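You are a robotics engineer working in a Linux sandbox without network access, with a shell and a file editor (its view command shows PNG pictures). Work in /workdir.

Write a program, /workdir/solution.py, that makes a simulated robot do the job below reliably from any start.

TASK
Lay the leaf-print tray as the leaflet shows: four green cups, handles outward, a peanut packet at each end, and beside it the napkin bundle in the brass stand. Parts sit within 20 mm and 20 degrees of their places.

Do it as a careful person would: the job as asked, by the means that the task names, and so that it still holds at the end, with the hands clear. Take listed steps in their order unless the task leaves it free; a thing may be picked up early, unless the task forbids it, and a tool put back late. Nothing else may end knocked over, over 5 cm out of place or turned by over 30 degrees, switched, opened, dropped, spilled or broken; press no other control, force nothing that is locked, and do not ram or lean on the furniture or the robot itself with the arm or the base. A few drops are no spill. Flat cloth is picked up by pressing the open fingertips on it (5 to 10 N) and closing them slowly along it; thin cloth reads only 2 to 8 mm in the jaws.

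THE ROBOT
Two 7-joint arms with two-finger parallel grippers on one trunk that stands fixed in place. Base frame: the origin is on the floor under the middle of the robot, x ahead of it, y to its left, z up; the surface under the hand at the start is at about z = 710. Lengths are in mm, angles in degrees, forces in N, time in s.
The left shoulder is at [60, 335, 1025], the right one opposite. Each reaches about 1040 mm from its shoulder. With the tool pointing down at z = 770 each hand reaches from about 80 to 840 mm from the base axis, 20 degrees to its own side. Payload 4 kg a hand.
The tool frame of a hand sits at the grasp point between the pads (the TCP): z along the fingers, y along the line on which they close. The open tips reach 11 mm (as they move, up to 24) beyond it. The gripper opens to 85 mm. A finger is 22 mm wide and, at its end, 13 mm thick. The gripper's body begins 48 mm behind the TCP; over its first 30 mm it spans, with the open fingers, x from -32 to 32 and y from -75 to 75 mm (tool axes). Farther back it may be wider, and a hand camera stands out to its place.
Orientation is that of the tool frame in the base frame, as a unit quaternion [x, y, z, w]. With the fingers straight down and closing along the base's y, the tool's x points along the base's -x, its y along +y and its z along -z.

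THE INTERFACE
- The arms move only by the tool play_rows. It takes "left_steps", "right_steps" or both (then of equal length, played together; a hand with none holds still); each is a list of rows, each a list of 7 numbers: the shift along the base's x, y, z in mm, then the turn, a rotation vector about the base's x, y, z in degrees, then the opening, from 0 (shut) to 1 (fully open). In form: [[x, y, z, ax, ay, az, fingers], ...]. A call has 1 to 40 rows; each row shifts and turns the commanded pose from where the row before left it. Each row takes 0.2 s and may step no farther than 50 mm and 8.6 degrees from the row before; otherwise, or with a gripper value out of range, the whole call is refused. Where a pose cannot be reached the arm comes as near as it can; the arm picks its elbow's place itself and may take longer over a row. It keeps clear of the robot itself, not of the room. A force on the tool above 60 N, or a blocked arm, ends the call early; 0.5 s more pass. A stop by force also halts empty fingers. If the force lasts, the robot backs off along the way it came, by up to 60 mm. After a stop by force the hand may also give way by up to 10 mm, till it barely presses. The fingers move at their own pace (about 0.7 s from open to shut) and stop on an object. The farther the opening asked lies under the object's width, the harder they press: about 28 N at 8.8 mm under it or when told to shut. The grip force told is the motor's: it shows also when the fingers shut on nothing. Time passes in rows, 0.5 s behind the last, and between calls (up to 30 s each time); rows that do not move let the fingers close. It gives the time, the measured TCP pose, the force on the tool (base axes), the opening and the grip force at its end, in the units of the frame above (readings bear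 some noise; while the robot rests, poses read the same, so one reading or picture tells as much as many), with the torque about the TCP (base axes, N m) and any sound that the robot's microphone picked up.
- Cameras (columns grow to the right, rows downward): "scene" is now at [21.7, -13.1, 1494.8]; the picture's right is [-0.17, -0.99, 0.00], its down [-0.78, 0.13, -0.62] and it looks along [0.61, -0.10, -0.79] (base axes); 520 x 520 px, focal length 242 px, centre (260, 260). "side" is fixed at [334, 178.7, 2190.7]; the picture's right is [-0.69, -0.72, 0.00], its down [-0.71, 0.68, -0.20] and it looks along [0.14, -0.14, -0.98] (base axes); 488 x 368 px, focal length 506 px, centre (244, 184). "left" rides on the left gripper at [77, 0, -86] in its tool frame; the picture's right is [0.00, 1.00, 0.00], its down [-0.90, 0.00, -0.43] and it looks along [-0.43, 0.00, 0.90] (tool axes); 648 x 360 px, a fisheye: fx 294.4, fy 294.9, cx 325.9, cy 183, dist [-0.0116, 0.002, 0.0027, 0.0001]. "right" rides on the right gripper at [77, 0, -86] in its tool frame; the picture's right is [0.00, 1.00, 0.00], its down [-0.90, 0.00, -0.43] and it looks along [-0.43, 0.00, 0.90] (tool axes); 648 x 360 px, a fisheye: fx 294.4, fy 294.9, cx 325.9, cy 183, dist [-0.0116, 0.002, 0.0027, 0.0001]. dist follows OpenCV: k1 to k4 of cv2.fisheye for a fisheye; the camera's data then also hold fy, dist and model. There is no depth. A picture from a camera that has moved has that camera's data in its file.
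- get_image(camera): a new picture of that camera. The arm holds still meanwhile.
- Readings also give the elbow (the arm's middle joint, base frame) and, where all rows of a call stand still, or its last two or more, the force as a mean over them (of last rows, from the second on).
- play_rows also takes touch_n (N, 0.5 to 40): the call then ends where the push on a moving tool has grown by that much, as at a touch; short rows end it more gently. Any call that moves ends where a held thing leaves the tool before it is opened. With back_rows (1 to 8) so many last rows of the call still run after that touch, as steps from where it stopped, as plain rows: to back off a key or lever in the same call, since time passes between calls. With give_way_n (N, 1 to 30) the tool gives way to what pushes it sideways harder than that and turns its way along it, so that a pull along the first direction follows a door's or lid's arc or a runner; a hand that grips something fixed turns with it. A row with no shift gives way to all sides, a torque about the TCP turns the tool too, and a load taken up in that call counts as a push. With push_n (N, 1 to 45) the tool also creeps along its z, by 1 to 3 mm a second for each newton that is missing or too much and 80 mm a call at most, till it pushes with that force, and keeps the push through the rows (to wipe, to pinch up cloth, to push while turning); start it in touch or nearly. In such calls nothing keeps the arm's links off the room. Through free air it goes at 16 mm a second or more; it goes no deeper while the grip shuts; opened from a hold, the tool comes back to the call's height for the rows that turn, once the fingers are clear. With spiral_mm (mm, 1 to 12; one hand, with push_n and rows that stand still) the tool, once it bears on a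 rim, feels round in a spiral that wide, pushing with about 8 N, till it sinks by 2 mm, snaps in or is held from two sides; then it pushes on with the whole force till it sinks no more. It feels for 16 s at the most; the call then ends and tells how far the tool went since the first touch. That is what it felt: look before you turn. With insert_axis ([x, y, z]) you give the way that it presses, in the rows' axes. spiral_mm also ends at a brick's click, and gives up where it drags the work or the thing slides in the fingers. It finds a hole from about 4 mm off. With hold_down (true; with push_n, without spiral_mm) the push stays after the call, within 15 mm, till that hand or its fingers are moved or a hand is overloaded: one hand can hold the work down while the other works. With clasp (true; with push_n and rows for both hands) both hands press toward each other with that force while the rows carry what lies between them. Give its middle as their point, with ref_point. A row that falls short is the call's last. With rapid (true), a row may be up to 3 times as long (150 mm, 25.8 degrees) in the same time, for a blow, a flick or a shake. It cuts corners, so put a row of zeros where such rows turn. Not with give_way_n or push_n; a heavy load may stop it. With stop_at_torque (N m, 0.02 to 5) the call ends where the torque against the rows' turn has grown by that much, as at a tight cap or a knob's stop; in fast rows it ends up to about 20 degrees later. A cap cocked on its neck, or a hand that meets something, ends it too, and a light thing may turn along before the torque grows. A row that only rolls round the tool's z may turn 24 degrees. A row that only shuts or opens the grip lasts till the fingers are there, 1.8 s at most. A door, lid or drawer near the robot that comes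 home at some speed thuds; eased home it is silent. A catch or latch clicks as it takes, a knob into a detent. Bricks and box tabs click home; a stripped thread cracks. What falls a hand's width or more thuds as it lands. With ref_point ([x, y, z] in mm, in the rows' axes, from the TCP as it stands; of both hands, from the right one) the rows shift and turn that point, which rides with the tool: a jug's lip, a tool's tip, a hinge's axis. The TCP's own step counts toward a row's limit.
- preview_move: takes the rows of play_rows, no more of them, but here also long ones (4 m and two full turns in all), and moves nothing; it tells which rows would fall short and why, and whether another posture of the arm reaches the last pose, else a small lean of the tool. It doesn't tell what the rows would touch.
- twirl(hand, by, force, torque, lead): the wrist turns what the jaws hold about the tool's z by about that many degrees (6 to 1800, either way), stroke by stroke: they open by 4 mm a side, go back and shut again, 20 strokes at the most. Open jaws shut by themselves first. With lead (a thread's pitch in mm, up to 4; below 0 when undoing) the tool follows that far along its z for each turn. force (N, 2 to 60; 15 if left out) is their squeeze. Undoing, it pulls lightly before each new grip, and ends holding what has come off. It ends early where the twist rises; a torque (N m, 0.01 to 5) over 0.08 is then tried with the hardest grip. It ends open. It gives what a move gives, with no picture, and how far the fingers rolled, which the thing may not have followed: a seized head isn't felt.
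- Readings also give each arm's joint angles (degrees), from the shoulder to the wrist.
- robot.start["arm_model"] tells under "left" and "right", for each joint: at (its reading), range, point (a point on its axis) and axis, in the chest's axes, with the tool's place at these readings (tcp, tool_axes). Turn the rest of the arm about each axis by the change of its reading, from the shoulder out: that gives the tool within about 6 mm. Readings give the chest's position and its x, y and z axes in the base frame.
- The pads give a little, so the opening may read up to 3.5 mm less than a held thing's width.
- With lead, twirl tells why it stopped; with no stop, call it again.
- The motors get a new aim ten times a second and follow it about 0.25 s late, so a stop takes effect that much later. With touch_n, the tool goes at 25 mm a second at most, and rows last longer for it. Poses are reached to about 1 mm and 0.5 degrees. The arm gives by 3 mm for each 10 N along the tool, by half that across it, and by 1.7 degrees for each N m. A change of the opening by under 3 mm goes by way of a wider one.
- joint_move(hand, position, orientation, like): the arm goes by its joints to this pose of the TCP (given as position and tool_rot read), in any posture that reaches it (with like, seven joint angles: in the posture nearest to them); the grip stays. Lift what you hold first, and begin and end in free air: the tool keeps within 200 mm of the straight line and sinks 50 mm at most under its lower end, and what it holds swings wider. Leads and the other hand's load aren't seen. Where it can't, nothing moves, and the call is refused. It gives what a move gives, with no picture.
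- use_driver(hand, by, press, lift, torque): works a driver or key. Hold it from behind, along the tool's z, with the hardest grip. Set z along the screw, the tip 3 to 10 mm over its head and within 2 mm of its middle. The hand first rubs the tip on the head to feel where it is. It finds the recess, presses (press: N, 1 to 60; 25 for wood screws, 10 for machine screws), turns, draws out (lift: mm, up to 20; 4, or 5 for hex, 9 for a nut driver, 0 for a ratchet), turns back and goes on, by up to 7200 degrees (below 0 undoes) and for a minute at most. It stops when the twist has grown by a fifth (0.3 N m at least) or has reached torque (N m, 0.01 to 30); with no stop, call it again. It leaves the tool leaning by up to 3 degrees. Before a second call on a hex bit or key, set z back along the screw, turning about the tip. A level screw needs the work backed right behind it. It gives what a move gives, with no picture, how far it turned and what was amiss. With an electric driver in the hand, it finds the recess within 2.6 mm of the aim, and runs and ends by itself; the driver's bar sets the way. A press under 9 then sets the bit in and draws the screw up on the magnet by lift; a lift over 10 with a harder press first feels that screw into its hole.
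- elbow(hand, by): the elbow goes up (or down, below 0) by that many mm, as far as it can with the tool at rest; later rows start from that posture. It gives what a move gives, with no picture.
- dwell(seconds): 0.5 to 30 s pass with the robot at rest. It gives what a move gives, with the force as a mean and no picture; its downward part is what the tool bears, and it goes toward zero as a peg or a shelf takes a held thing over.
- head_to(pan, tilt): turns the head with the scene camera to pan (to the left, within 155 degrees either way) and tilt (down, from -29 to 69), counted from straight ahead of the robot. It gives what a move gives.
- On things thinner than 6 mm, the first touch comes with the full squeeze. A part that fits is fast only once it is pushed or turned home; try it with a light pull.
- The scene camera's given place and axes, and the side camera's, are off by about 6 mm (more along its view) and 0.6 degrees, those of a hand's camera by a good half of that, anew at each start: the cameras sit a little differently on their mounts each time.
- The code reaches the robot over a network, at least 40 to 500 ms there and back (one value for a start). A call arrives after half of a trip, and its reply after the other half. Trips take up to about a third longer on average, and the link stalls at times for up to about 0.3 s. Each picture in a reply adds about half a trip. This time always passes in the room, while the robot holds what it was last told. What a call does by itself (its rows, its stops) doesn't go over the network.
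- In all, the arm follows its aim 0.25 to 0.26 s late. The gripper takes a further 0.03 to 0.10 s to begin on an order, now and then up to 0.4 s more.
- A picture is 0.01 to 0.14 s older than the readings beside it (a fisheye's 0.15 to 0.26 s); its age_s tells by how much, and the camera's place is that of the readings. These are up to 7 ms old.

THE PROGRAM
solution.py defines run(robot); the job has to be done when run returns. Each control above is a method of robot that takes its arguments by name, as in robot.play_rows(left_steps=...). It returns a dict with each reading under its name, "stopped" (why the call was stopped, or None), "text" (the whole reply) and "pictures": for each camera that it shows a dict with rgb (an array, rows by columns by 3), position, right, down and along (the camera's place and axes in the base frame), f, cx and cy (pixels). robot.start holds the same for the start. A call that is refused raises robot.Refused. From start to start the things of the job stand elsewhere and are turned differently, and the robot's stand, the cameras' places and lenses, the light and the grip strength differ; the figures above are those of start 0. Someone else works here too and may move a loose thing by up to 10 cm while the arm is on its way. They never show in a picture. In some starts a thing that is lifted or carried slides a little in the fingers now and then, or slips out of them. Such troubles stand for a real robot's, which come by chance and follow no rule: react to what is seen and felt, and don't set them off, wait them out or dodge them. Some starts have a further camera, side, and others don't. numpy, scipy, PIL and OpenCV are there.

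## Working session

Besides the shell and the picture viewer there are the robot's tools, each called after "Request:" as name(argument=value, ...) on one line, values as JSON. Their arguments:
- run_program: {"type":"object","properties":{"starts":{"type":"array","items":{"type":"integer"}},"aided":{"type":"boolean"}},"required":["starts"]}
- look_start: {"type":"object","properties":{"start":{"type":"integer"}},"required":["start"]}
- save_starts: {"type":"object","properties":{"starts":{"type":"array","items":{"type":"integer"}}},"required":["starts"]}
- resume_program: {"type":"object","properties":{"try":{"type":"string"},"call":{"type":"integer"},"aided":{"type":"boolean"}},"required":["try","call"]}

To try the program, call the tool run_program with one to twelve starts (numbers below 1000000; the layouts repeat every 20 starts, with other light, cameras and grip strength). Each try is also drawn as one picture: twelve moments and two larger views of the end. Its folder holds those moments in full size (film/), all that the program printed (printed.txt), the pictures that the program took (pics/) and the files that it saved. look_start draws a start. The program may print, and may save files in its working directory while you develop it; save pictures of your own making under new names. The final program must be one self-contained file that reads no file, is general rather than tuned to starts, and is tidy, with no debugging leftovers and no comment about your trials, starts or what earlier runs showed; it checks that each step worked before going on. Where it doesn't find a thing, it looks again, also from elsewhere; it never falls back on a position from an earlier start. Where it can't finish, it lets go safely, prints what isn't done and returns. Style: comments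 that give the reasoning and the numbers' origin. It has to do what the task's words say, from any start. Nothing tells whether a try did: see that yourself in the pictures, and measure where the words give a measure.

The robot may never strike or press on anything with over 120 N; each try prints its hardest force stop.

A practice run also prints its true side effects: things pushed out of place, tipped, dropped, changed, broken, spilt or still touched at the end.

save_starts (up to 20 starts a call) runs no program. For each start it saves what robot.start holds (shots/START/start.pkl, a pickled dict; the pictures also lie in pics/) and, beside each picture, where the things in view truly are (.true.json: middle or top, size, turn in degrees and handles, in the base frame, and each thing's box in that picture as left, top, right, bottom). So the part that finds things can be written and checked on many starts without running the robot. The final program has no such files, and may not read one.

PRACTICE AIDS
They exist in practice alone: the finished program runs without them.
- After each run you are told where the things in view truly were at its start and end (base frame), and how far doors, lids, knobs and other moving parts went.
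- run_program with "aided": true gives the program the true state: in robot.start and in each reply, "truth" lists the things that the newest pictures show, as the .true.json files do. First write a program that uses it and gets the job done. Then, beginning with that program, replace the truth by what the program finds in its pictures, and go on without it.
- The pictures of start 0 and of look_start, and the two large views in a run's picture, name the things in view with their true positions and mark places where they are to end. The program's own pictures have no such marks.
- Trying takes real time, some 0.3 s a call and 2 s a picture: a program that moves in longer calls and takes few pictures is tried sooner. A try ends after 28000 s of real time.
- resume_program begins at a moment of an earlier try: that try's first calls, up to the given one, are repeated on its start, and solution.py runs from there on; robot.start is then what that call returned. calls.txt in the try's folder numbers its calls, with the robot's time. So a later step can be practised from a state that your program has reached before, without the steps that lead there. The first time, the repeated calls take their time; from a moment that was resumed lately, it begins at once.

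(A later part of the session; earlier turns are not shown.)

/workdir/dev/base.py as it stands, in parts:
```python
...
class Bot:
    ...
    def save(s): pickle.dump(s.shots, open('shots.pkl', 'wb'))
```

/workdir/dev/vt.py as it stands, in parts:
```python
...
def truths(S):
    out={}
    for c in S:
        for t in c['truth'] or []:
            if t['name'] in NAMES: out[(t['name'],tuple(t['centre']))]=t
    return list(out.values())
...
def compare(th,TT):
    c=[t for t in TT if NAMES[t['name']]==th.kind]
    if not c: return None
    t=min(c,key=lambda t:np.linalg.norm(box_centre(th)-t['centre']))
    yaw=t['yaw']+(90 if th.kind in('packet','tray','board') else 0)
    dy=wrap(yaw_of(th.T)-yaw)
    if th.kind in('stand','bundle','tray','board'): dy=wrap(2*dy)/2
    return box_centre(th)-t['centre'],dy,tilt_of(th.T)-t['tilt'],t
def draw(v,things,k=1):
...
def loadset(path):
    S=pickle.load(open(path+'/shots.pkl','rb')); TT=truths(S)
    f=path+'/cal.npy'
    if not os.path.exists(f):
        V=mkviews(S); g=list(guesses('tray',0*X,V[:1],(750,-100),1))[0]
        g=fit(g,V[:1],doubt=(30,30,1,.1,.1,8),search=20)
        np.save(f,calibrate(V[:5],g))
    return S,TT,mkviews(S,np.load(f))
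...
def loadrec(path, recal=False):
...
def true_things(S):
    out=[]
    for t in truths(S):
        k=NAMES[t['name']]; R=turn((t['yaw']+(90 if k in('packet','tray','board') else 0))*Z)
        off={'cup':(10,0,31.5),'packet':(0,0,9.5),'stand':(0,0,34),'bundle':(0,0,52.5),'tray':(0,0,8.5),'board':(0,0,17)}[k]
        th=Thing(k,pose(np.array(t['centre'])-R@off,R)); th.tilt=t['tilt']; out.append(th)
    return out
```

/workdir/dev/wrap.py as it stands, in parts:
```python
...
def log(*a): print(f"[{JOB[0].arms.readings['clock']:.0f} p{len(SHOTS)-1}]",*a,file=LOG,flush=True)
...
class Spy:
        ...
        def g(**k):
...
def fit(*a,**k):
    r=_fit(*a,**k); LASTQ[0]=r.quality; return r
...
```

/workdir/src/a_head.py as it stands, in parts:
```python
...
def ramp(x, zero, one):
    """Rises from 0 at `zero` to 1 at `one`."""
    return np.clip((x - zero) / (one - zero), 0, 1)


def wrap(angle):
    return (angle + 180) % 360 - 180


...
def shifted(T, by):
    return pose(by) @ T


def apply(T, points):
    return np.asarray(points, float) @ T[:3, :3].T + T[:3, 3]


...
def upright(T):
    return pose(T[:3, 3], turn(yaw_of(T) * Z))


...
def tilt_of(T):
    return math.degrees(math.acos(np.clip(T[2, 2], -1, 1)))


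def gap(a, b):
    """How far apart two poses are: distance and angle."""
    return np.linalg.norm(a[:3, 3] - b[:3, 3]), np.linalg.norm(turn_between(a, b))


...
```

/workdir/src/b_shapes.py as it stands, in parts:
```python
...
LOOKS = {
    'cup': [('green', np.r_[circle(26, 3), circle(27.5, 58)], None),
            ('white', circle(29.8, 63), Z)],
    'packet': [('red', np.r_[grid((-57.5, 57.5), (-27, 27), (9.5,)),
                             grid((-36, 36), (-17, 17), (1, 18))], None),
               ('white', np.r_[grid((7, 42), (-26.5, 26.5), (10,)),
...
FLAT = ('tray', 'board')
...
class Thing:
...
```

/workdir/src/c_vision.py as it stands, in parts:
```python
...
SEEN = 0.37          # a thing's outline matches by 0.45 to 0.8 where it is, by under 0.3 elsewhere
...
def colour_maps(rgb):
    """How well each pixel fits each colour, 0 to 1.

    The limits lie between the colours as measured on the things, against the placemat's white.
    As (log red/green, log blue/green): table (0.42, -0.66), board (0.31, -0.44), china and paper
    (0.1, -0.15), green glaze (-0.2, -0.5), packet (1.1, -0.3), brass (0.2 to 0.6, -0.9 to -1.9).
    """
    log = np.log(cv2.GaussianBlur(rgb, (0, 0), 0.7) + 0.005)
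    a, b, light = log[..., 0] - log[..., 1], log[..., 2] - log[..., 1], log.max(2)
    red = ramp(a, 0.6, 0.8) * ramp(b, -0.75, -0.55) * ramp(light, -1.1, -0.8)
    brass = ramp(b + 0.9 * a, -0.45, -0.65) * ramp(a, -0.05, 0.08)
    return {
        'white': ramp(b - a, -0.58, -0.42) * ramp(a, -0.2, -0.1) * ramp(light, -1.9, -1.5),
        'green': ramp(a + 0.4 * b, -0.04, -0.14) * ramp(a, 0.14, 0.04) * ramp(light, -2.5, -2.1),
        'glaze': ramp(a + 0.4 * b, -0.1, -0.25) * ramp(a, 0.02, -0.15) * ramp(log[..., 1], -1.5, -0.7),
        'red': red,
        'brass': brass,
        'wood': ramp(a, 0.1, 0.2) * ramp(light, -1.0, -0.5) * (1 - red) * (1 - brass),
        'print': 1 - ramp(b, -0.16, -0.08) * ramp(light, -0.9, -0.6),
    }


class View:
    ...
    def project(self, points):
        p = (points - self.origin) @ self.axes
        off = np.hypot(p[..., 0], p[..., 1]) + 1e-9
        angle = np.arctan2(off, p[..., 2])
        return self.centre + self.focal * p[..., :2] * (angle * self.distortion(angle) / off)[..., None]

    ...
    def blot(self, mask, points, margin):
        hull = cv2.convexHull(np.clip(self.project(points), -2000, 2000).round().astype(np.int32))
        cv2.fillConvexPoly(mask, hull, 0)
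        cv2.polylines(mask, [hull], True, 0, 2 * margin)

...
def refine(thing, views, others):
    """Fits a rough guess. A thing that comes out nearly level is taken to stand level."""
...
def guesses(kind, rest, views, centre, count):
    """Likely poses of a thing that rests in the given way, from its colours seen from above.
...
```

```bash
cd /workdir; sed -n '/MOVE stand/,$p' runs/015_start1/log.txt | cut -c1-190; for s in 5 14 0; do echo == $s; sed -n '/MOVE stand/,$p' runs/015_start$s/log.txt | grep -v "^\[[0-9]* p[0-9]*\]      "  | cut -c1-170 | head -24; done; tail -22 runs/015_start0/log.txt | head -11 | cut -c1-200
```

```text
[209 p19] MOVE stand at (447, -41, 718), turned -2, leaning 0 -> [ 716.4 -433.4  710. ] yaw 1 tip 0 | right pitch 12 tcp [-0.7 10.8 71.3] cost 0.4 room [19.3 99. ] 0s
[221 p20]    close stand at (446, -42, 718), turned -2, leaning 0 q0.54 err [-2.5  0.4 -0. ] yaw -0 truetilt 0
[228 p20]    grip 2.4 [-0.4 -0.6  0.6] [-0.03, -0.01, 0.0]
[236 p20]    grip 2.4 [-0.4  0.2 -2.6] [0.01, 0.02, 0.01]
[236 p21]    held stand at (718, -434, 841), turned 1, leaning 0 err [-1.2  0.2 -0.2] yaw -1 truetilt 1
[245 p21]    stop play_rows row 9 (right hand): touch [ 715.5 -422.1  781. ] [ 0.   0.1 -1.5]
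[247 p21]    lowered True -0.3
[247 p21]    grip 2.4 [ 0.   0.1 -1.5] [0.01, -0.08, 0.01]
[253 p22]    close stand at (715, -432, 710), turned 0, leaning 0 q0.25 err [-2.6  1.5 -0. ] yaw -1 truetilt 0
[253 p22] MOVE bundle at (445, -99, 717), turned -2, leaning 0 -> [ 715.4 -431.5  713. ] yaw 0 tip 0 | right pitch 0 tcp [  0.    0.  101.5] cost 0.1 room [99. 12.] 0s
[261 p23]    close bundle at (445, -99, 717), turned -2, leaning 0 q0.92 err [-1.4  0.8 -0.3] yaw -0 truetilt 0
[268 p23]    grip 15.2 [-0.1 -0.3  0.5] [0.01, 0.01, 0.03]
[276 p23]    grip 15.2 [ 0.6 -0.3 -0.7] [0.0, 0.04, 0.02]
[276 p24]    held bundle at (714, -433, 800), turned 0, leaning 0 err [-1.8  0.1 -1.8] yaw 0 truetilt 0
[276 p24]    close stand at (714, -431, 710), turned 0, leaning 0 q0.22 err [-3.8  1.7 -0. ] yaw -1 truetilt 0
[282 p24]    stop play_rows row 9 (right hand): touch [ 714.2 -431.   814.4] [-0.1 -0.4  0.5]
[284 p24]    lowered True -0.1
[284 p24]    grip 15.2 [-0.1 -0.4  0.5] [0.01, 0.0, -0.01]
[290 p25]    close bundle at (714, -430, 713), turned 1, leaning 0 q0.92 err [-2.2  1.3 -0.5] yaw -0 truetilt 0
[290 p25] MOVE packet at (449, 29, 718), turned -4, leaning 0 -> [ 713.2 -283.4  728. ] yaw 1 tip 15 | right pitch 0 tcp [ 0.   0.  22.8] cost 1.5 room [10.  13.7] 6s
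[305 p26]    close packet at (446, 29, 718), turned -4, leaning 0 q0.54 err [-5.   1.2 -0.5] yaw 0 truetilt 0
[312 p26]    grip 56.0 [0.3 1.2 1.4] [0.03, -0.01, -0.02]
[320 p26]    grip 56.0 [-0.4 -0.3 -1.3] [0.01, 0.0, 0.0]
[320 p27]    held packet at (712, -285, 800), turned 1, leaning 15 err [-4.9  0.1  1.5] yaw 0 truetilt 15
[327 p27]    lowered True -0.9
[327 p27]    grip 56.0 [ 0.2 -0.4 -0.7] [0.02, 0.01, 0.03]
[333 p28]    close packet at (715, -283, 714), turned 1, leaning 0 q0.61 err [-3.1  1.4 -0.5] yaw 0 truetilt 0
[333 p28] MOVE packet at (396, 137, 718), turned -150, leaning 0 -> [708.4 -55.5 719.8] yaw 1 tip 8 | right pitch 15 tcp [ 5.4 -0.  28. ] cost 2.9 room [22.   8.1] 1s
[342 p29]    close packet at (394, 136, 718), turned -150, leaning 0 q0.61 err [-1.7  1.1 -0.5] yaw 0 truetilt 0
[349 p29]    grip 56.1 [-0.5  0.8  0.7] [0.0, 0.01, 0.0]
[358 p29]    grip 56.1 [ 0.4  0.2 -0.8] [0.0, 0.0, -0.01]
[358 p30]    held packet at (706, -55, 769), turned 1, leaning 8 err [1.4 0.  0.2] yaw 1 truetilt 12
[364 p30]    lowered True 0.6
[364 p30]    grip 56.1 [-0.4 -0.5 -1. ] [-0.03, 0.05, -0.01]
[370 p31]    close packet at (706, -54, 714), turned 1, leaning 0 q0.57 err [-0.6  0.8 -0.5] yaw -1 truetilt 0
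[405 p36] recognise True 6s {'right': array([ 2.8,  4.1, -6.1, -0.1,  0.2, -0.3])}
[405 p36]      tray at (713, -169, 711), turned 1, leaning 0 q0.45 err [-1.1  1.8  0.1] yaw 0 truetilt 0
[405 p36]      board at (445, -114, 709), turned -2, leaning 0 q0.88 err [-1.2  1.  -0.6] yaw -0 truetilt 0
[405 p36]      bundle at (715, -430, 713), turned 0, leaning 0 q0.46 err [-1.1  1.  -0.1] yaw -1 truetilt 0
[405 p36]      cup at (755, -127, 714), turned 2, leaning 0 q0.59 err [-0.1  1.4 -0.5] yaw 2 truetilt 0
[405 p36]      cup at (669, -129, 714), turned -179, leaning 0 q0.58 err [-1.5  1.2 -0.5] yaw -1 truetilt 0
[405 p36]      cup at (669, -210, 714), turned -180, leaning 0 q0.57 err [-1.5  1.5 -0.5] yaw -1 truetilt 0
[405 p36]      cup at (758, -203, 714), turned 2, leaning 0 q0.51 err [-0.5  1.8 -0.5] yaw 1 truetilt 0
[405 p36]      stand at (717, -431, 710), turned -2, leaning 0 q0.39 err [-1.3  2.1  0. ] yaw -3 truetilt 0
[405 p36]      packet at (716, -283, 714), turned 2, leaning 0 q0.65 err [-1.5  1.1 -0.5] yaw 1 truetilt 0
[405 p36]      packet at (704, -53, 715), turned 1, leaning 0 q0.65 err [-2.8  1.6  0.2] yaw -1 truetilt 0
== 5
[285 p22] MOVE stand at (625, 65, 718), turned -0, leaning 0 -> [ 917.8 -335.6  710. ] yaw 1 tip 0 | right pitch 33 tcp [-25.8  10.8  66.4] cost 1.2 room [19.6 99. ] 0s
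[299 p23]    close stand at (625, 64, 718), turned -0, leaning 0 q0.52 err [-0.4 -2.  -0. ] yaw -0 truetilt 0
[306 p23]    grip 2.4 [0.4 1.4 0.5] [0.06, 0.19, -0.03]
[315 p23]    grip 2.4 [ 0.3  0.1 -2.9] [0.04, 0.05, 0.02]
[315 p24]    held stand at (918, -335, 840), turned 1, leaning 0 err [2.3 0.6 0.2] yaw 0 truetilt 0
[324 p24]    stop play_rows row 9 (right hand): touch [ 891.7 -326.9  776.8] [ 0.6  0.6 -1.3]
[327 p24]    lowered True 0.4
[327 p24]    grip 2.4 [ 0.6  0.6 -1.3] [-0.02, 0.08, 0.0]
[333 p25]    close stand at (916, -338, 710), turned 1, leaning 0 q0.37 err [ 0.9 -1.4 -0. ] yaw 0 truetilt 0
[333 p25] MOVE bundle at (625, 6, 719), turned -0, leaning 0 -> [ 915.9 -338.4  713. ] yaw 1 tip 0 | right pitch 33 tcp [-13.1   0.  102. ] cost 0.5 room [99.  10.5] 0s
[343 p26]    close bundle at (625, 6, 719), turned -0, leaning 0 q0.90 err [ 0.7 -2.   1.1] yaw -0 truetilt 0
[350 p26]    grip 15.3 [0.8 0.7 0.2] [0.01, -0.03, 0.01]
[358 p26]    grip 15.3 [-0.1  0.3 -0.4] [-0.01, 0.02, -0.01]
[358 p27]    held bundle at (918, -338, 799), turned 1, leaning 0 err [ 0.4 -0.5  0.1] yaw -0 truetilt 1
[358 p27]    failed locate q0.00
[369 p27]    stop play_rows row 16 (right hand): touch [611.4   5.2 846.4] [0.  0.5 1.2]
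[374 p27]    stop play_rows row 3 (right hand): touch [611.9   3.7 846.6] [ 0.6 -0.3  0.9]
[379 p27]    stop play_rows row 10 (right hand): touch [611.8   9.  820.6] [-0.1 -0.5  0.8]
[382 p27]    lowered True -0.0
[389 p27] SETBACK the stand is not where it should be
[415 p32] recognise True 4s {'right': array([ 1.3,  1.9,  2.9,  0. ,  0. , -0.3])}
[415 p32] MOVE stand at (916, -337, 712), turned 2, leaning 7 -> [ 925.  -335.5  710. ] yaw 1 tip 0 | right pitch 40 tcp [-25.8 -10.8  66.4] cost 1.2 room [94.7 93.2] 0s
[426 p33]    close stand at (915, -333, 712), turned 2, leaning 7 q0.24 err [-3.9  5.1  1.8] yaw 1 truetilt 0
[428 p33]    stop play_rows row 8 (right hand): touch [ 882.4 -342.3  798.2] [-0.7  0.3  0. ]
== 14
[222 p19] MOVE stand at (575, 5, 718), turned -0, leaning 0 -> [ 868.2 -383.2  710. ] yaw 1 tip 0 | right pitch 24 tcp [-1.4 10.8 71.1] cost 1.0 room [19.3 99. ] 0s
[234 p20]    close stand at (575, 4, 718), turned -0, leaning 0 q0.55 err [-0.2  1.  -0. ] yaw -0 truetilt 0
[241 p20]    grip 2.5 [ 0.  -0.7 -0.3] [0.02, -0.04, -0.03]
[251 p20]    grip 2.5 [ 0.3  0.5 -3. ] [0.03, 0.0, -0.01]
[251 p21]    held stand at (870, -383, 840), turned 2, leaning 0 err [ 0.6  0.2 -0.1] yaw -0 truetilt 0
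[260 p21]    stop play_rows row 9 (right hand): touch [ 866.4 -372.8  781. ] [ 0.5  0.5 -2. ]
[262 p21]    lowered True -0.1
[262 p21]    grip 2.5 [ 0.5  0.5 -2. ] [0.0, 0.09, 0.03]
[269 p22]    close stand at (868, -381, 710), turned 0, leaning 0 q0.36 err [-0.3  2.7 -0. ] yaw -1 truetilt 0
[269 p22] MOVE bundle at (575, -53, 718), turned -0, leaning 0 -> [ 867.6 -381.3  713. ] yaw 0 tip 0 | right pitch 33 tcp [  1.9   0.  102. ] cost 0.5 room [99.  10.5] 0s
[279 p23]    close bundle at (575, -54, 718), turned -0, leaning 0 q0.90 err [0.3 0.7 1. ] yaw -0 truetilt 0
[287 p23]    grip 15.4 [1.2 0.3 0.5] [-0.02, 0.01, 0.0]
[295 p23]    grip 15.4 [0.1 0.4 0.3] [0.04, -0.01, -0.01]
[295 p24]    held bundle at (867, -381, 800), turned 0, leaning 0 err [ 0.2  0.7 -0.3] yaw 0 truetilt 0
[295 p24]    failed locate q0.00
[310 p24]    stop play_rows row 7 (right hand): touch [577.5 -53.7 820.2] [ 1.  -0.1  1.1]
[312 p24]    lowered True -0.3
[319 p24] SETBACK the stand is not where it should be
[347 p29] recognise True 4s {'right': array([ 2.1, -2. ,  4.8, -0.2, -0.1, -0. ])}
[347 p29] MOVE bundle at (576, -52, 718), turned 0, leaning 0 -> [ 868.5 -382.   713. ] yaw -0 tip 0 | right pitch 24 tcp [-13.6   0.  101.8] cost 0.6 room [99.   9.9] 0s
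[357 p30]    close bundle at (576, -53, 718), turned 0, leaning 0 q0.91 err [-0.1  0.8  1. ] yaw 0 truetilt 0
[365 p30]    grip 14.9 [-0.3 -0.2  0.1] [-0.01, -0.02, -0.02]
[373 p30]    grip 14.9 [-0.7 -0.9 -0.6] [-0.01, 0.0, 0.01]
[373 p31]    held bundle at (867, -382, 799), turned -0, leaning 0 err [-0.5  0.2 -0.4] yaw -0 truetilt 0
== 0
[208 p19] MOVE stand at (476, -47, 718), turned 180, leaning 0 -> [ 768.8 -434.   710. ] yaw -179 tip 0 | right pitch 12 tcp [  0.7 -10.8  71.3] cost 0.4 room [19.4 99. ]
[216 p20]    close stand at (475, -47, 718), turned -180, leaning 0 q0.59 err [-0.2 -0.3 -0. ] yaw 0 truetilt 0
[223 p20]    grip 2.4 [ 0.2 -0.8  0. ] [0.01, 0.1, 0.0]
[232 p20]    grip 2.4 [-0.8 -0.7 -2.9] [0.01, 0.03, 0.03]
[232 p21]    held stand at (770, -434, 839), turned -179, leaning 0 err [-0.4  0.5 -0.5] yaw 0 truetilt 0
[240 p21]    stop play_rows row 11 (right hand): touch [ 768.8 -423.   781. ] [ 0.5 -0.5 -1.4]
[243 p21]    lowered True -0.3
[243 p21]    grip 2.4 [ 0.5 -0.5 -1.4] [0.02, -0.03, 0.0]
[249 p22]    close stand at (769, -434, 710), turned -178, leaning 0 q0.42 err [-1.  0. -0.] yaw 1 truetilt 0
[249 p22] MOVE bundle at (476, -105, 717), turned -0, leaning 0 -> [ 769. -434.  713.] yaw 2 tip 0 | right pitch 12 tcp [  0.7   0.  101.5] cost 0.1 room [99.  10.3] 0s
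[258 p23]    close bundle at (475, -106, 717), turned 0, leaning 0 q0.92 err [ 0.1 -0.8 -0.6] yaw 0 truetilt 0
[265 p23]    grip 15.4 [0.5 0.5 0.7] [-0.02, 0.0, -0.03]
[272 p23]    grip 15.4 [-0.6 -0.6  0.2] [0.02, 0.01, -0.02]
[272 p24]    held bundle at (768, -435, 800), turned 2, leaning 0 err [ 0.1 -0.5 -0.5] yaw -0 truetilt 0
[272 p24]    failed locate q0.14
[287 p24]    stop play_rows row 9 (right hand): touch [ 475.4 -106.8  819.3] [ 0.3 -0.5 -0.1]
[289 p24]    lowered True 0.9
[295 p24] SETBACK the stand is not where it should be
[323 p29] recognise True 3s {'right': array([-2.1, -1.3,  4.8,  0.1,  0. , -0.2])}
[323 p29] MOVE bundle at (475, -106, 717), turned -0, leaning 0 -> [ 771.4 -433.   713.3] yaw 2 tip 0 | right pitch 24 tcp [  1.4   0.  101.8] cost 0.7 room [99.  9.] 0s
[333 p30]    close bundle at (475, -107, 717), turned 0, leaning 0 q0.91 err [ 0.2 -0.6 -0.4] yaw 0 truetilt 0
[340 p30]    grip 15.1 [0.2 0.5 0.4] [-0.02, -0.01, 0.0]
[348 p30]    grip 15.1 [-0.5  0.3 -0.4] [-0.01, -0.01, 0.0]
[348 p31]    held bundle at (771, -435, 800), turned 1, leaning 0 err [ 0.6 -0.4  0.1] yaw 0 truetilt 0
[476 p43]      packet at (453, 134, 718), turned -123, leaning 0 q0.69 err [ 1.7  2.  -0.5] yaw -0 truetilt 0
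[476 p43]      packet at (474, 23, 718), turned -2, leaning 0 q0.62 err [-0.7  0.2 -0.5] yaw -0 truetilt 0
[476 p43] MOVE bundle at (474, -106, 717), turned -0, leaning 0 -> [ 771.7 -433.6  713. ] yaw 180 tip 0 | right pitch 12 tcp [ -0.7   0.  101.5] cost 0.9 room [99.  10.3] 0s
[491 p44]    close bundle at (476, -107, 717), turned 0, leaning 0 q0.84 err [ 1.9 -0.6 -0.3] yaw 0 truetilt 0
[498 p44]    grip 15.3 [-0.1 -0.6  0.7] [0.01, 0.01, 0.02]
[501 p44]    text right hand out of reach, approached as far as the arm can: row 10 (row 10: joint 6, 7 at its end (1 is at the shoulder); short by 7.0 mm and 3.0 degrees)
[504 p44]    grip 15.3 [-0.1 -0.2 -0.3] [0.0, 0.0, -0.01]
[516 p44]    stop play_rows row 9 (right hand): touch [ 475.4 -106.7  818.8] [-0.2 -0.4  0.7]
[518 p44]    lowered True 0.1
[524 p44] SETBACK the bundle did not get to its place
[555 p49] recognise True 2s {'right': array([-2.1, -1.3,  4.8,  0.1,  0. , -0.2])}
```

```bash
cd /workdir; cat > tmp/v.py <<'EOF'
exec(open('dev/vt.py').read())
ims=[]
for run,i in (('015_start1',22),('015_start1',24),('015_start5',25),('015_start5',27),('015_start0',24),('015_start5',29),('015_start1',33),('015_start1',32)):
    R,S,V=loadrec('runs/'+run); v=V[i]
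    T=true_things([S[i]]); th=[t for t in T if t.kind=='stand'][0]
    c=v.project(th.middle); k=3 if np.linalg.norm(th.middle-v.origin)<300 else 5
    a=draw(v,[th],k); b=np.dstack([cv2.resize(v.colours['brass']*255,None,fx=k,fy=k)]*3).astype(np.uint8); c=(c*k)
    ims.append(np.hstack([cv2.getRectSubPix(x,(w,560),(float(c[0]),float(c[1]))) for x,w in ((a,240),(b,200))]))
Image.fromarray(np.vstack([np.hstack(ims[:4]),np.hstack(ims[4:])])).save('tmp/a.png')
EOF
python3 tmp/v.py
```

```text
(no output)
```

View /workdir/tmp/a.png

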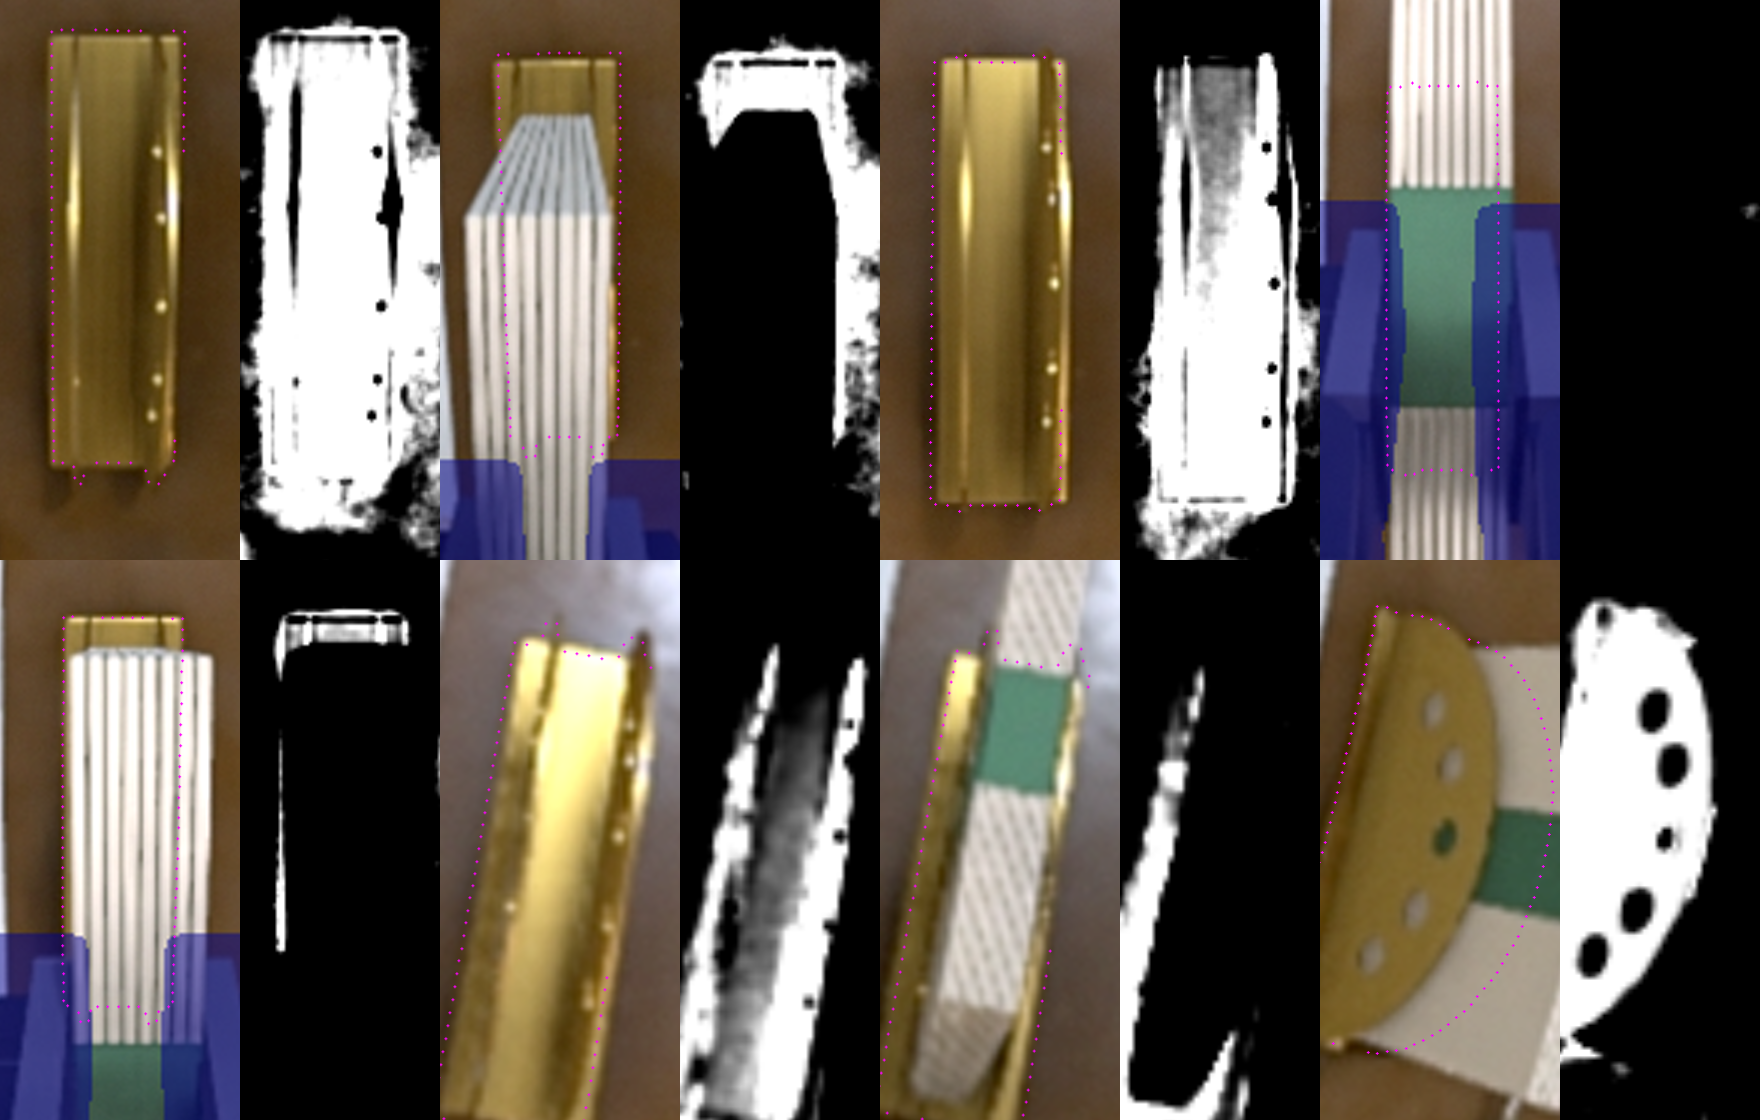

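```bash
cd /workdir; cat > tmp/v.py <<'EOF'
exec(open('dev/vt.py').read())
P={}
runs=['015_start1','015_start5','015_start14','015_start0']
sets=[]
for run in runs:
    R,S,V=loadrec('runs/'+run); sets.append((run,S,V))
for p in sorted(glob.glob('runs/009_start*')):
    S,TT,V=loadset(p); sets.append((p,S,V))
tiles=[]
for run,S,V in sets:
    I,O=[],[]
    for i in range(len(S)):
        T=true_things([S[i]]); th=[t for t in T if t.kind=='stand']
        if not th: continue
        v=V[i]; th=th[0]; m=v.clear.copy()
        for t in T:
            if t.kind in('bundle','cup','packet'): v.blot(m,t.corners,3)
        a=np.ones_like(m); 
        for _,c,_ in LOOKS['stand']: v.blot(a,apply(th.T,c),1)
        a=1-a
        rgb=cv2.GaussianBlur(v.rgb,(0,0),.7)
        I.append(rgb[(cv2.erode(a,np.ones((7,7)))*m)>0]); O.append(rgb[((cv2.dilate(a,np.ones((25,25)))-cv2.dilate(a,np.ones((7,7))))*m)>0])
    im=np.zeros((300,340,3),np.uint8)
    for ch,Q in ((1,I),(0,O)):
        Q=np.concatenate(Q)+.005; h=(Q[:,1]-Q[:,2])/np.maximum(Q[:,0]-Q[:,2],1e-3); s=1-Q[:,2]/Q[:,0]
        H=np.histogram2d(s,h,bins=(150,170),range=((0,1),(0,1.133)))[0]
        im[...,ch]=cv2.resize(np.clip(np.log1p(H/len(Q)*1e5)*45,0,255).astype(np.uint8),(340,300),interpolation=0)
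    im[:,::30,2]=160; im[::30,:,2]=160; im[:,150]=200; im[150]=200
    tiles.append(im)
Image.fromarray(np.vstack([np.hstack(tiles[:5]),np.hstack(tiles[5:])])).save('tmp/a.png')
EOF
python3 tmp/v.py
```

```text
(no output)
```

View /workdir/tmp/a.png

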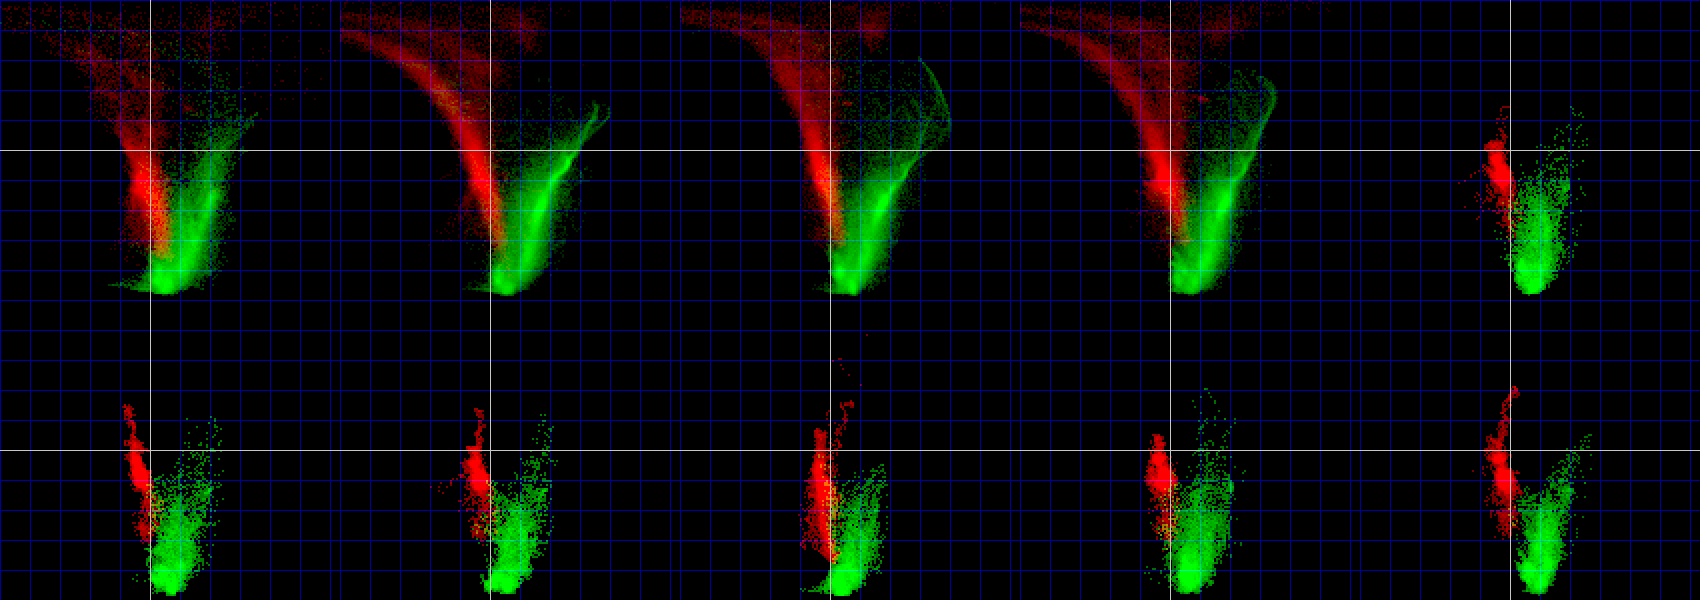

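```bash
cd /workdir; cat > dev/ed.py <<'EOF'
def sub(f,a,b):
    s=open(f).read(); assert s.count(a)==1,(f,s.count(a),a); open(f,'w').write(s.replace(a,b))
def cut(f,a,b,new):
    s=open(f).read(); i=s.index(a); j=s.index(b,i) if b else len(s); open(f,'w').write(s[:i]+new+s[j:])
A,B,C,D,E,F=['src/'+n+'.py' for n in 'a_head b_shapes c_vision d_arms e_plan f_job'.split()]; W='dev/wrap.py'
EOF
python3 - <<'EOF'
exec(open('dev/ed.py').read())
cut(C,'''    The limits lie between''','''    return {
        'white\'''','''    The limits lie between the colours as measured on the things, against the placemat's white.
    As (log red/green, log blue/green): table (0.42, -0.66), board (0.31, -0.44), china and paper
    (0.1, -0.15), green glaze (-0.2, -0.5), packet (1.1, -0.3). Brass differs from wood in its hue
    (0 red, 1 yellow): wood stays under 0.55, and brass is over 0.6 unless it is very deep in colour.
    """
    smooth = cv2.GaussianBlur(rgb, (0, 0), 0.7) + 0.005
    (r, g, blue), log = np.moveaxis(smooth, 2, 0), np.log(smooth)
    a, b, light = log[..., 0] - log[..., 1], log[..., 2] - log[..., 1], log.max(2)
    red = ramp(a, 0.6, 0.8) * ramp(b, -0.75, -0.55) * ramp(light, -1.1, -0.8)
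    hue, depth = (g - blue) / np.maximum(r - blue, 0.001), 1 - blue / r
    brass = ramp(hue + 0.15 * ramp(depth, 0.75, 1), 0.54, 0.62) * ramp(hue, 1.05, 0.95) * ramp(depth, 0.25, 0.4)
''')
cut(C,'def refine','# How each kind','''def refine(thing, views, others):
    """Fits a rough guess. A thing is taken to stand level unless it clearly fits better leaning."""
    level = (10, 10, 3, 0.01, 0.01, 10)
    if thing.kind in FLAT:
        return fit(fit(thing, views, others, (30, 30, 1, 0.01, 0.01, 8), 20), views, others, level)
    for _ in range(2):
        thing = fit(thing, views, others, (10, 10, 5, 12, 12, 15))
        if thing.quality < SEEN / 2:
            return thing
    standing = fit(Thing(thing.kind, upright(thing.T)), views, others, level, 5)
    return standing if tilt_of(thing.T) < 5 or standing.quality > 0.85 * thing.quality else thing


''')
EOF
cat > dev/t9.py <<'EOF'
exec(open('dev/vt.py').read())
import re
for run in sys.argv[1:]:
    R,S,V=loadrec('runs/'+run); L=open(f'runs/{run}/log.txt').read(); out=[]
    for i in map(int,re.findall(r'p(\d+)\]    close stand',L)):
        T=true_things([S[i]]); th=[t for t in T if t.kind=='stand'][0]
        f=fit(Thing('stand',shifted(th.T,(1,1,0))),[V[i]],[t for t in T if t.kind not in FLAT],(3,3,.2,.3,.3,1),6); c=compare(f,truths([S[i]])); out.append(f'{i}:q{f.quality:.2f} {c[0][:2]} {c[1]:.1f}')
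    print(run,' '.join(out)); last=0
    for i in map(int,re.findall(r'p(\d+)\] recognise',L)):
        I=slice(1,8) if i==7 else slice(i-4,i+1); T=true_things(S[I]); TT=truths(S[I]); vs=V[I]; o=[]
        for k in ('bundle','stand'):
            oth=[t for t in T if t.kind in('cup','bundle') and k=='stand']
            G=sorted([refine(g,vs,oth) for g in guesses(k,0*X,vs,(600,-150),4)],key=lambda g:-g.quality)
            c=compare(G[0],TT); o.append(f'{k} q{G[0].quality:.2f} {c[0]} {c[1]:.1f} {c[2]:.1f} false {max([g.quality for g in G if gap(g.T,G[0].T)[0]>20],default=0):.2f}')
        print('   ',i,*o)
EOF
(python3 dev/t9.py 015_start1 015_start5 > tmp/o1 &); python3 dev/t9.py 015_start14 015_start0; sleep 3; cat tmp/o1
```

```text
015_start14 20:q0.59 [0.3 0.9] 0.0 22:q0.67 [0.5 1.3] 0.1
    7 bundle q0.73 [0.4 1.5 1. ] -0.1 0.0 false 0.18 stand q0.57 [ 0.3  1.1 -0.7] -0.4 0.0 false 0.11
    29 bundle q0.71 [0.3 1.5 1. ] 0.1 0.0 false 0.21 stand q0.62 [1.1 1.4 0.5] -0.3 0.0 false 0.00
    36 bundle q0.69 [1.  1.3 1. ] -0.0 0.0 false 0.22 stand q0.64 [1.1 1.5 0.4] -0.1 0.0 false 0.00
    43 bundle q0.70 [0.1 1.8 1. ] -0.1 0.0 false 0.22 stand q0.63 [1.  1.5 0.8] -0.0 0.0 false 0.00
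    50 bundle q0.70 [0.2 1.5 1.1] -0.1 0.0 false 0.21 stand q0.64 [0.9 1.5 0.8] -0.1 0.0 false 0.00
015_start0 20:q0.61 [ 0.3 -0.5] 0.1 22:q0.65 [ 0.7 -0.5] 0.2
    7 bundle q0.76 [ 0.5  0.  -0.6] 0.1 0.0 false 0.16 stand q0.62 [ 0.7 -0.2 -1.4] 0.3 0.0 false 0.24
    29 bundle q0.71 [ 0.3  0.2 -0.4] -0.0 0.0 false 0.22 stand q0.68 [ 1.7 -0.1 -0.8] -0.2 0.0 false 0.00
    36 bundle q0.71 [ 1.   0.1 -0.5] -0.2 0.0 false 0.19 stand q0.66 [ 1.9 -0.2 -1.9] -0.1 0.0 false 0.00
    43 bundle q0.71 [ 0.3 -0.1 -0.3] -0.1 0.0 false 0.22 stand q0.66 [ 1.8 -0.1 -1.4] -0.1 0.0 false 0.00
    49 bundle q0.71 [ 1.  -0.1 -0.3] -0.2 0.0 false 0.22 stand q0.68 [ 1.7  0.  -0.8] -0.1 0.0 false 0.00
015_start1 20:q0.55 [-1.8  0.5] -0.1 22:q0.46 [-1.3  1. ] 0.0 24:q0.35 [-1.7  1.2] 0.1
    7 bundle q0.72 [-0.8  1.1 -0.3] -0.1 0.0 false 0.17 stand q0.58 [-1.7  0.5 -1.6] -0.1 0.0 false 0.11
    36 bundle q0.46 [-1.1  1.  -0.1] -0.7 0.0 false 0.22 stand q0.65 [-0.9  1.5  1.3] -0.7 0.0 false 0.00
015_start5 23:q0.62 [-0.2 -2. ] 0.0 25:q0.69 [ 1.  -1.9] -0.0 33:q0.59 [ 0.8 -2. ] 0.1
    7 bundle q0.73 [ 1.1 -1.6  1.1] -0.2 0.0 false 0.11 stand q0.61 [ 0.6 -2.  -0.1] -0.3 0.0 false 0.24
    32 bundle q0.71 [ 0.8 -1.   1.3] -0.3 0.0 false 0.21 stand q0.64 [ 1.7 -1.9  0.9] -0.3 0.0 false 0.11
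    40 bundle q0.71 [ 0.7 -1.   1.3] -0.3 0.0 false 0.21 stand q0.68 [ 0.9 -2.   1.2] -0.1 0.0 false 0.18
    47 bundle q0.70 [ 0.8 -1.9  1.4] -0.3 0.0 false 0.22 stand q0.69 [ 0.9 -2.   1.3] -0.2 0.0 false 0.11
    54 bundle q0.71 [ 1.  -1.1  1.5] -0.4 0.0 false 0.22 stand q0.67 [ 1.  -1.9  1. ] -0.3 0.0 false 0.11
```

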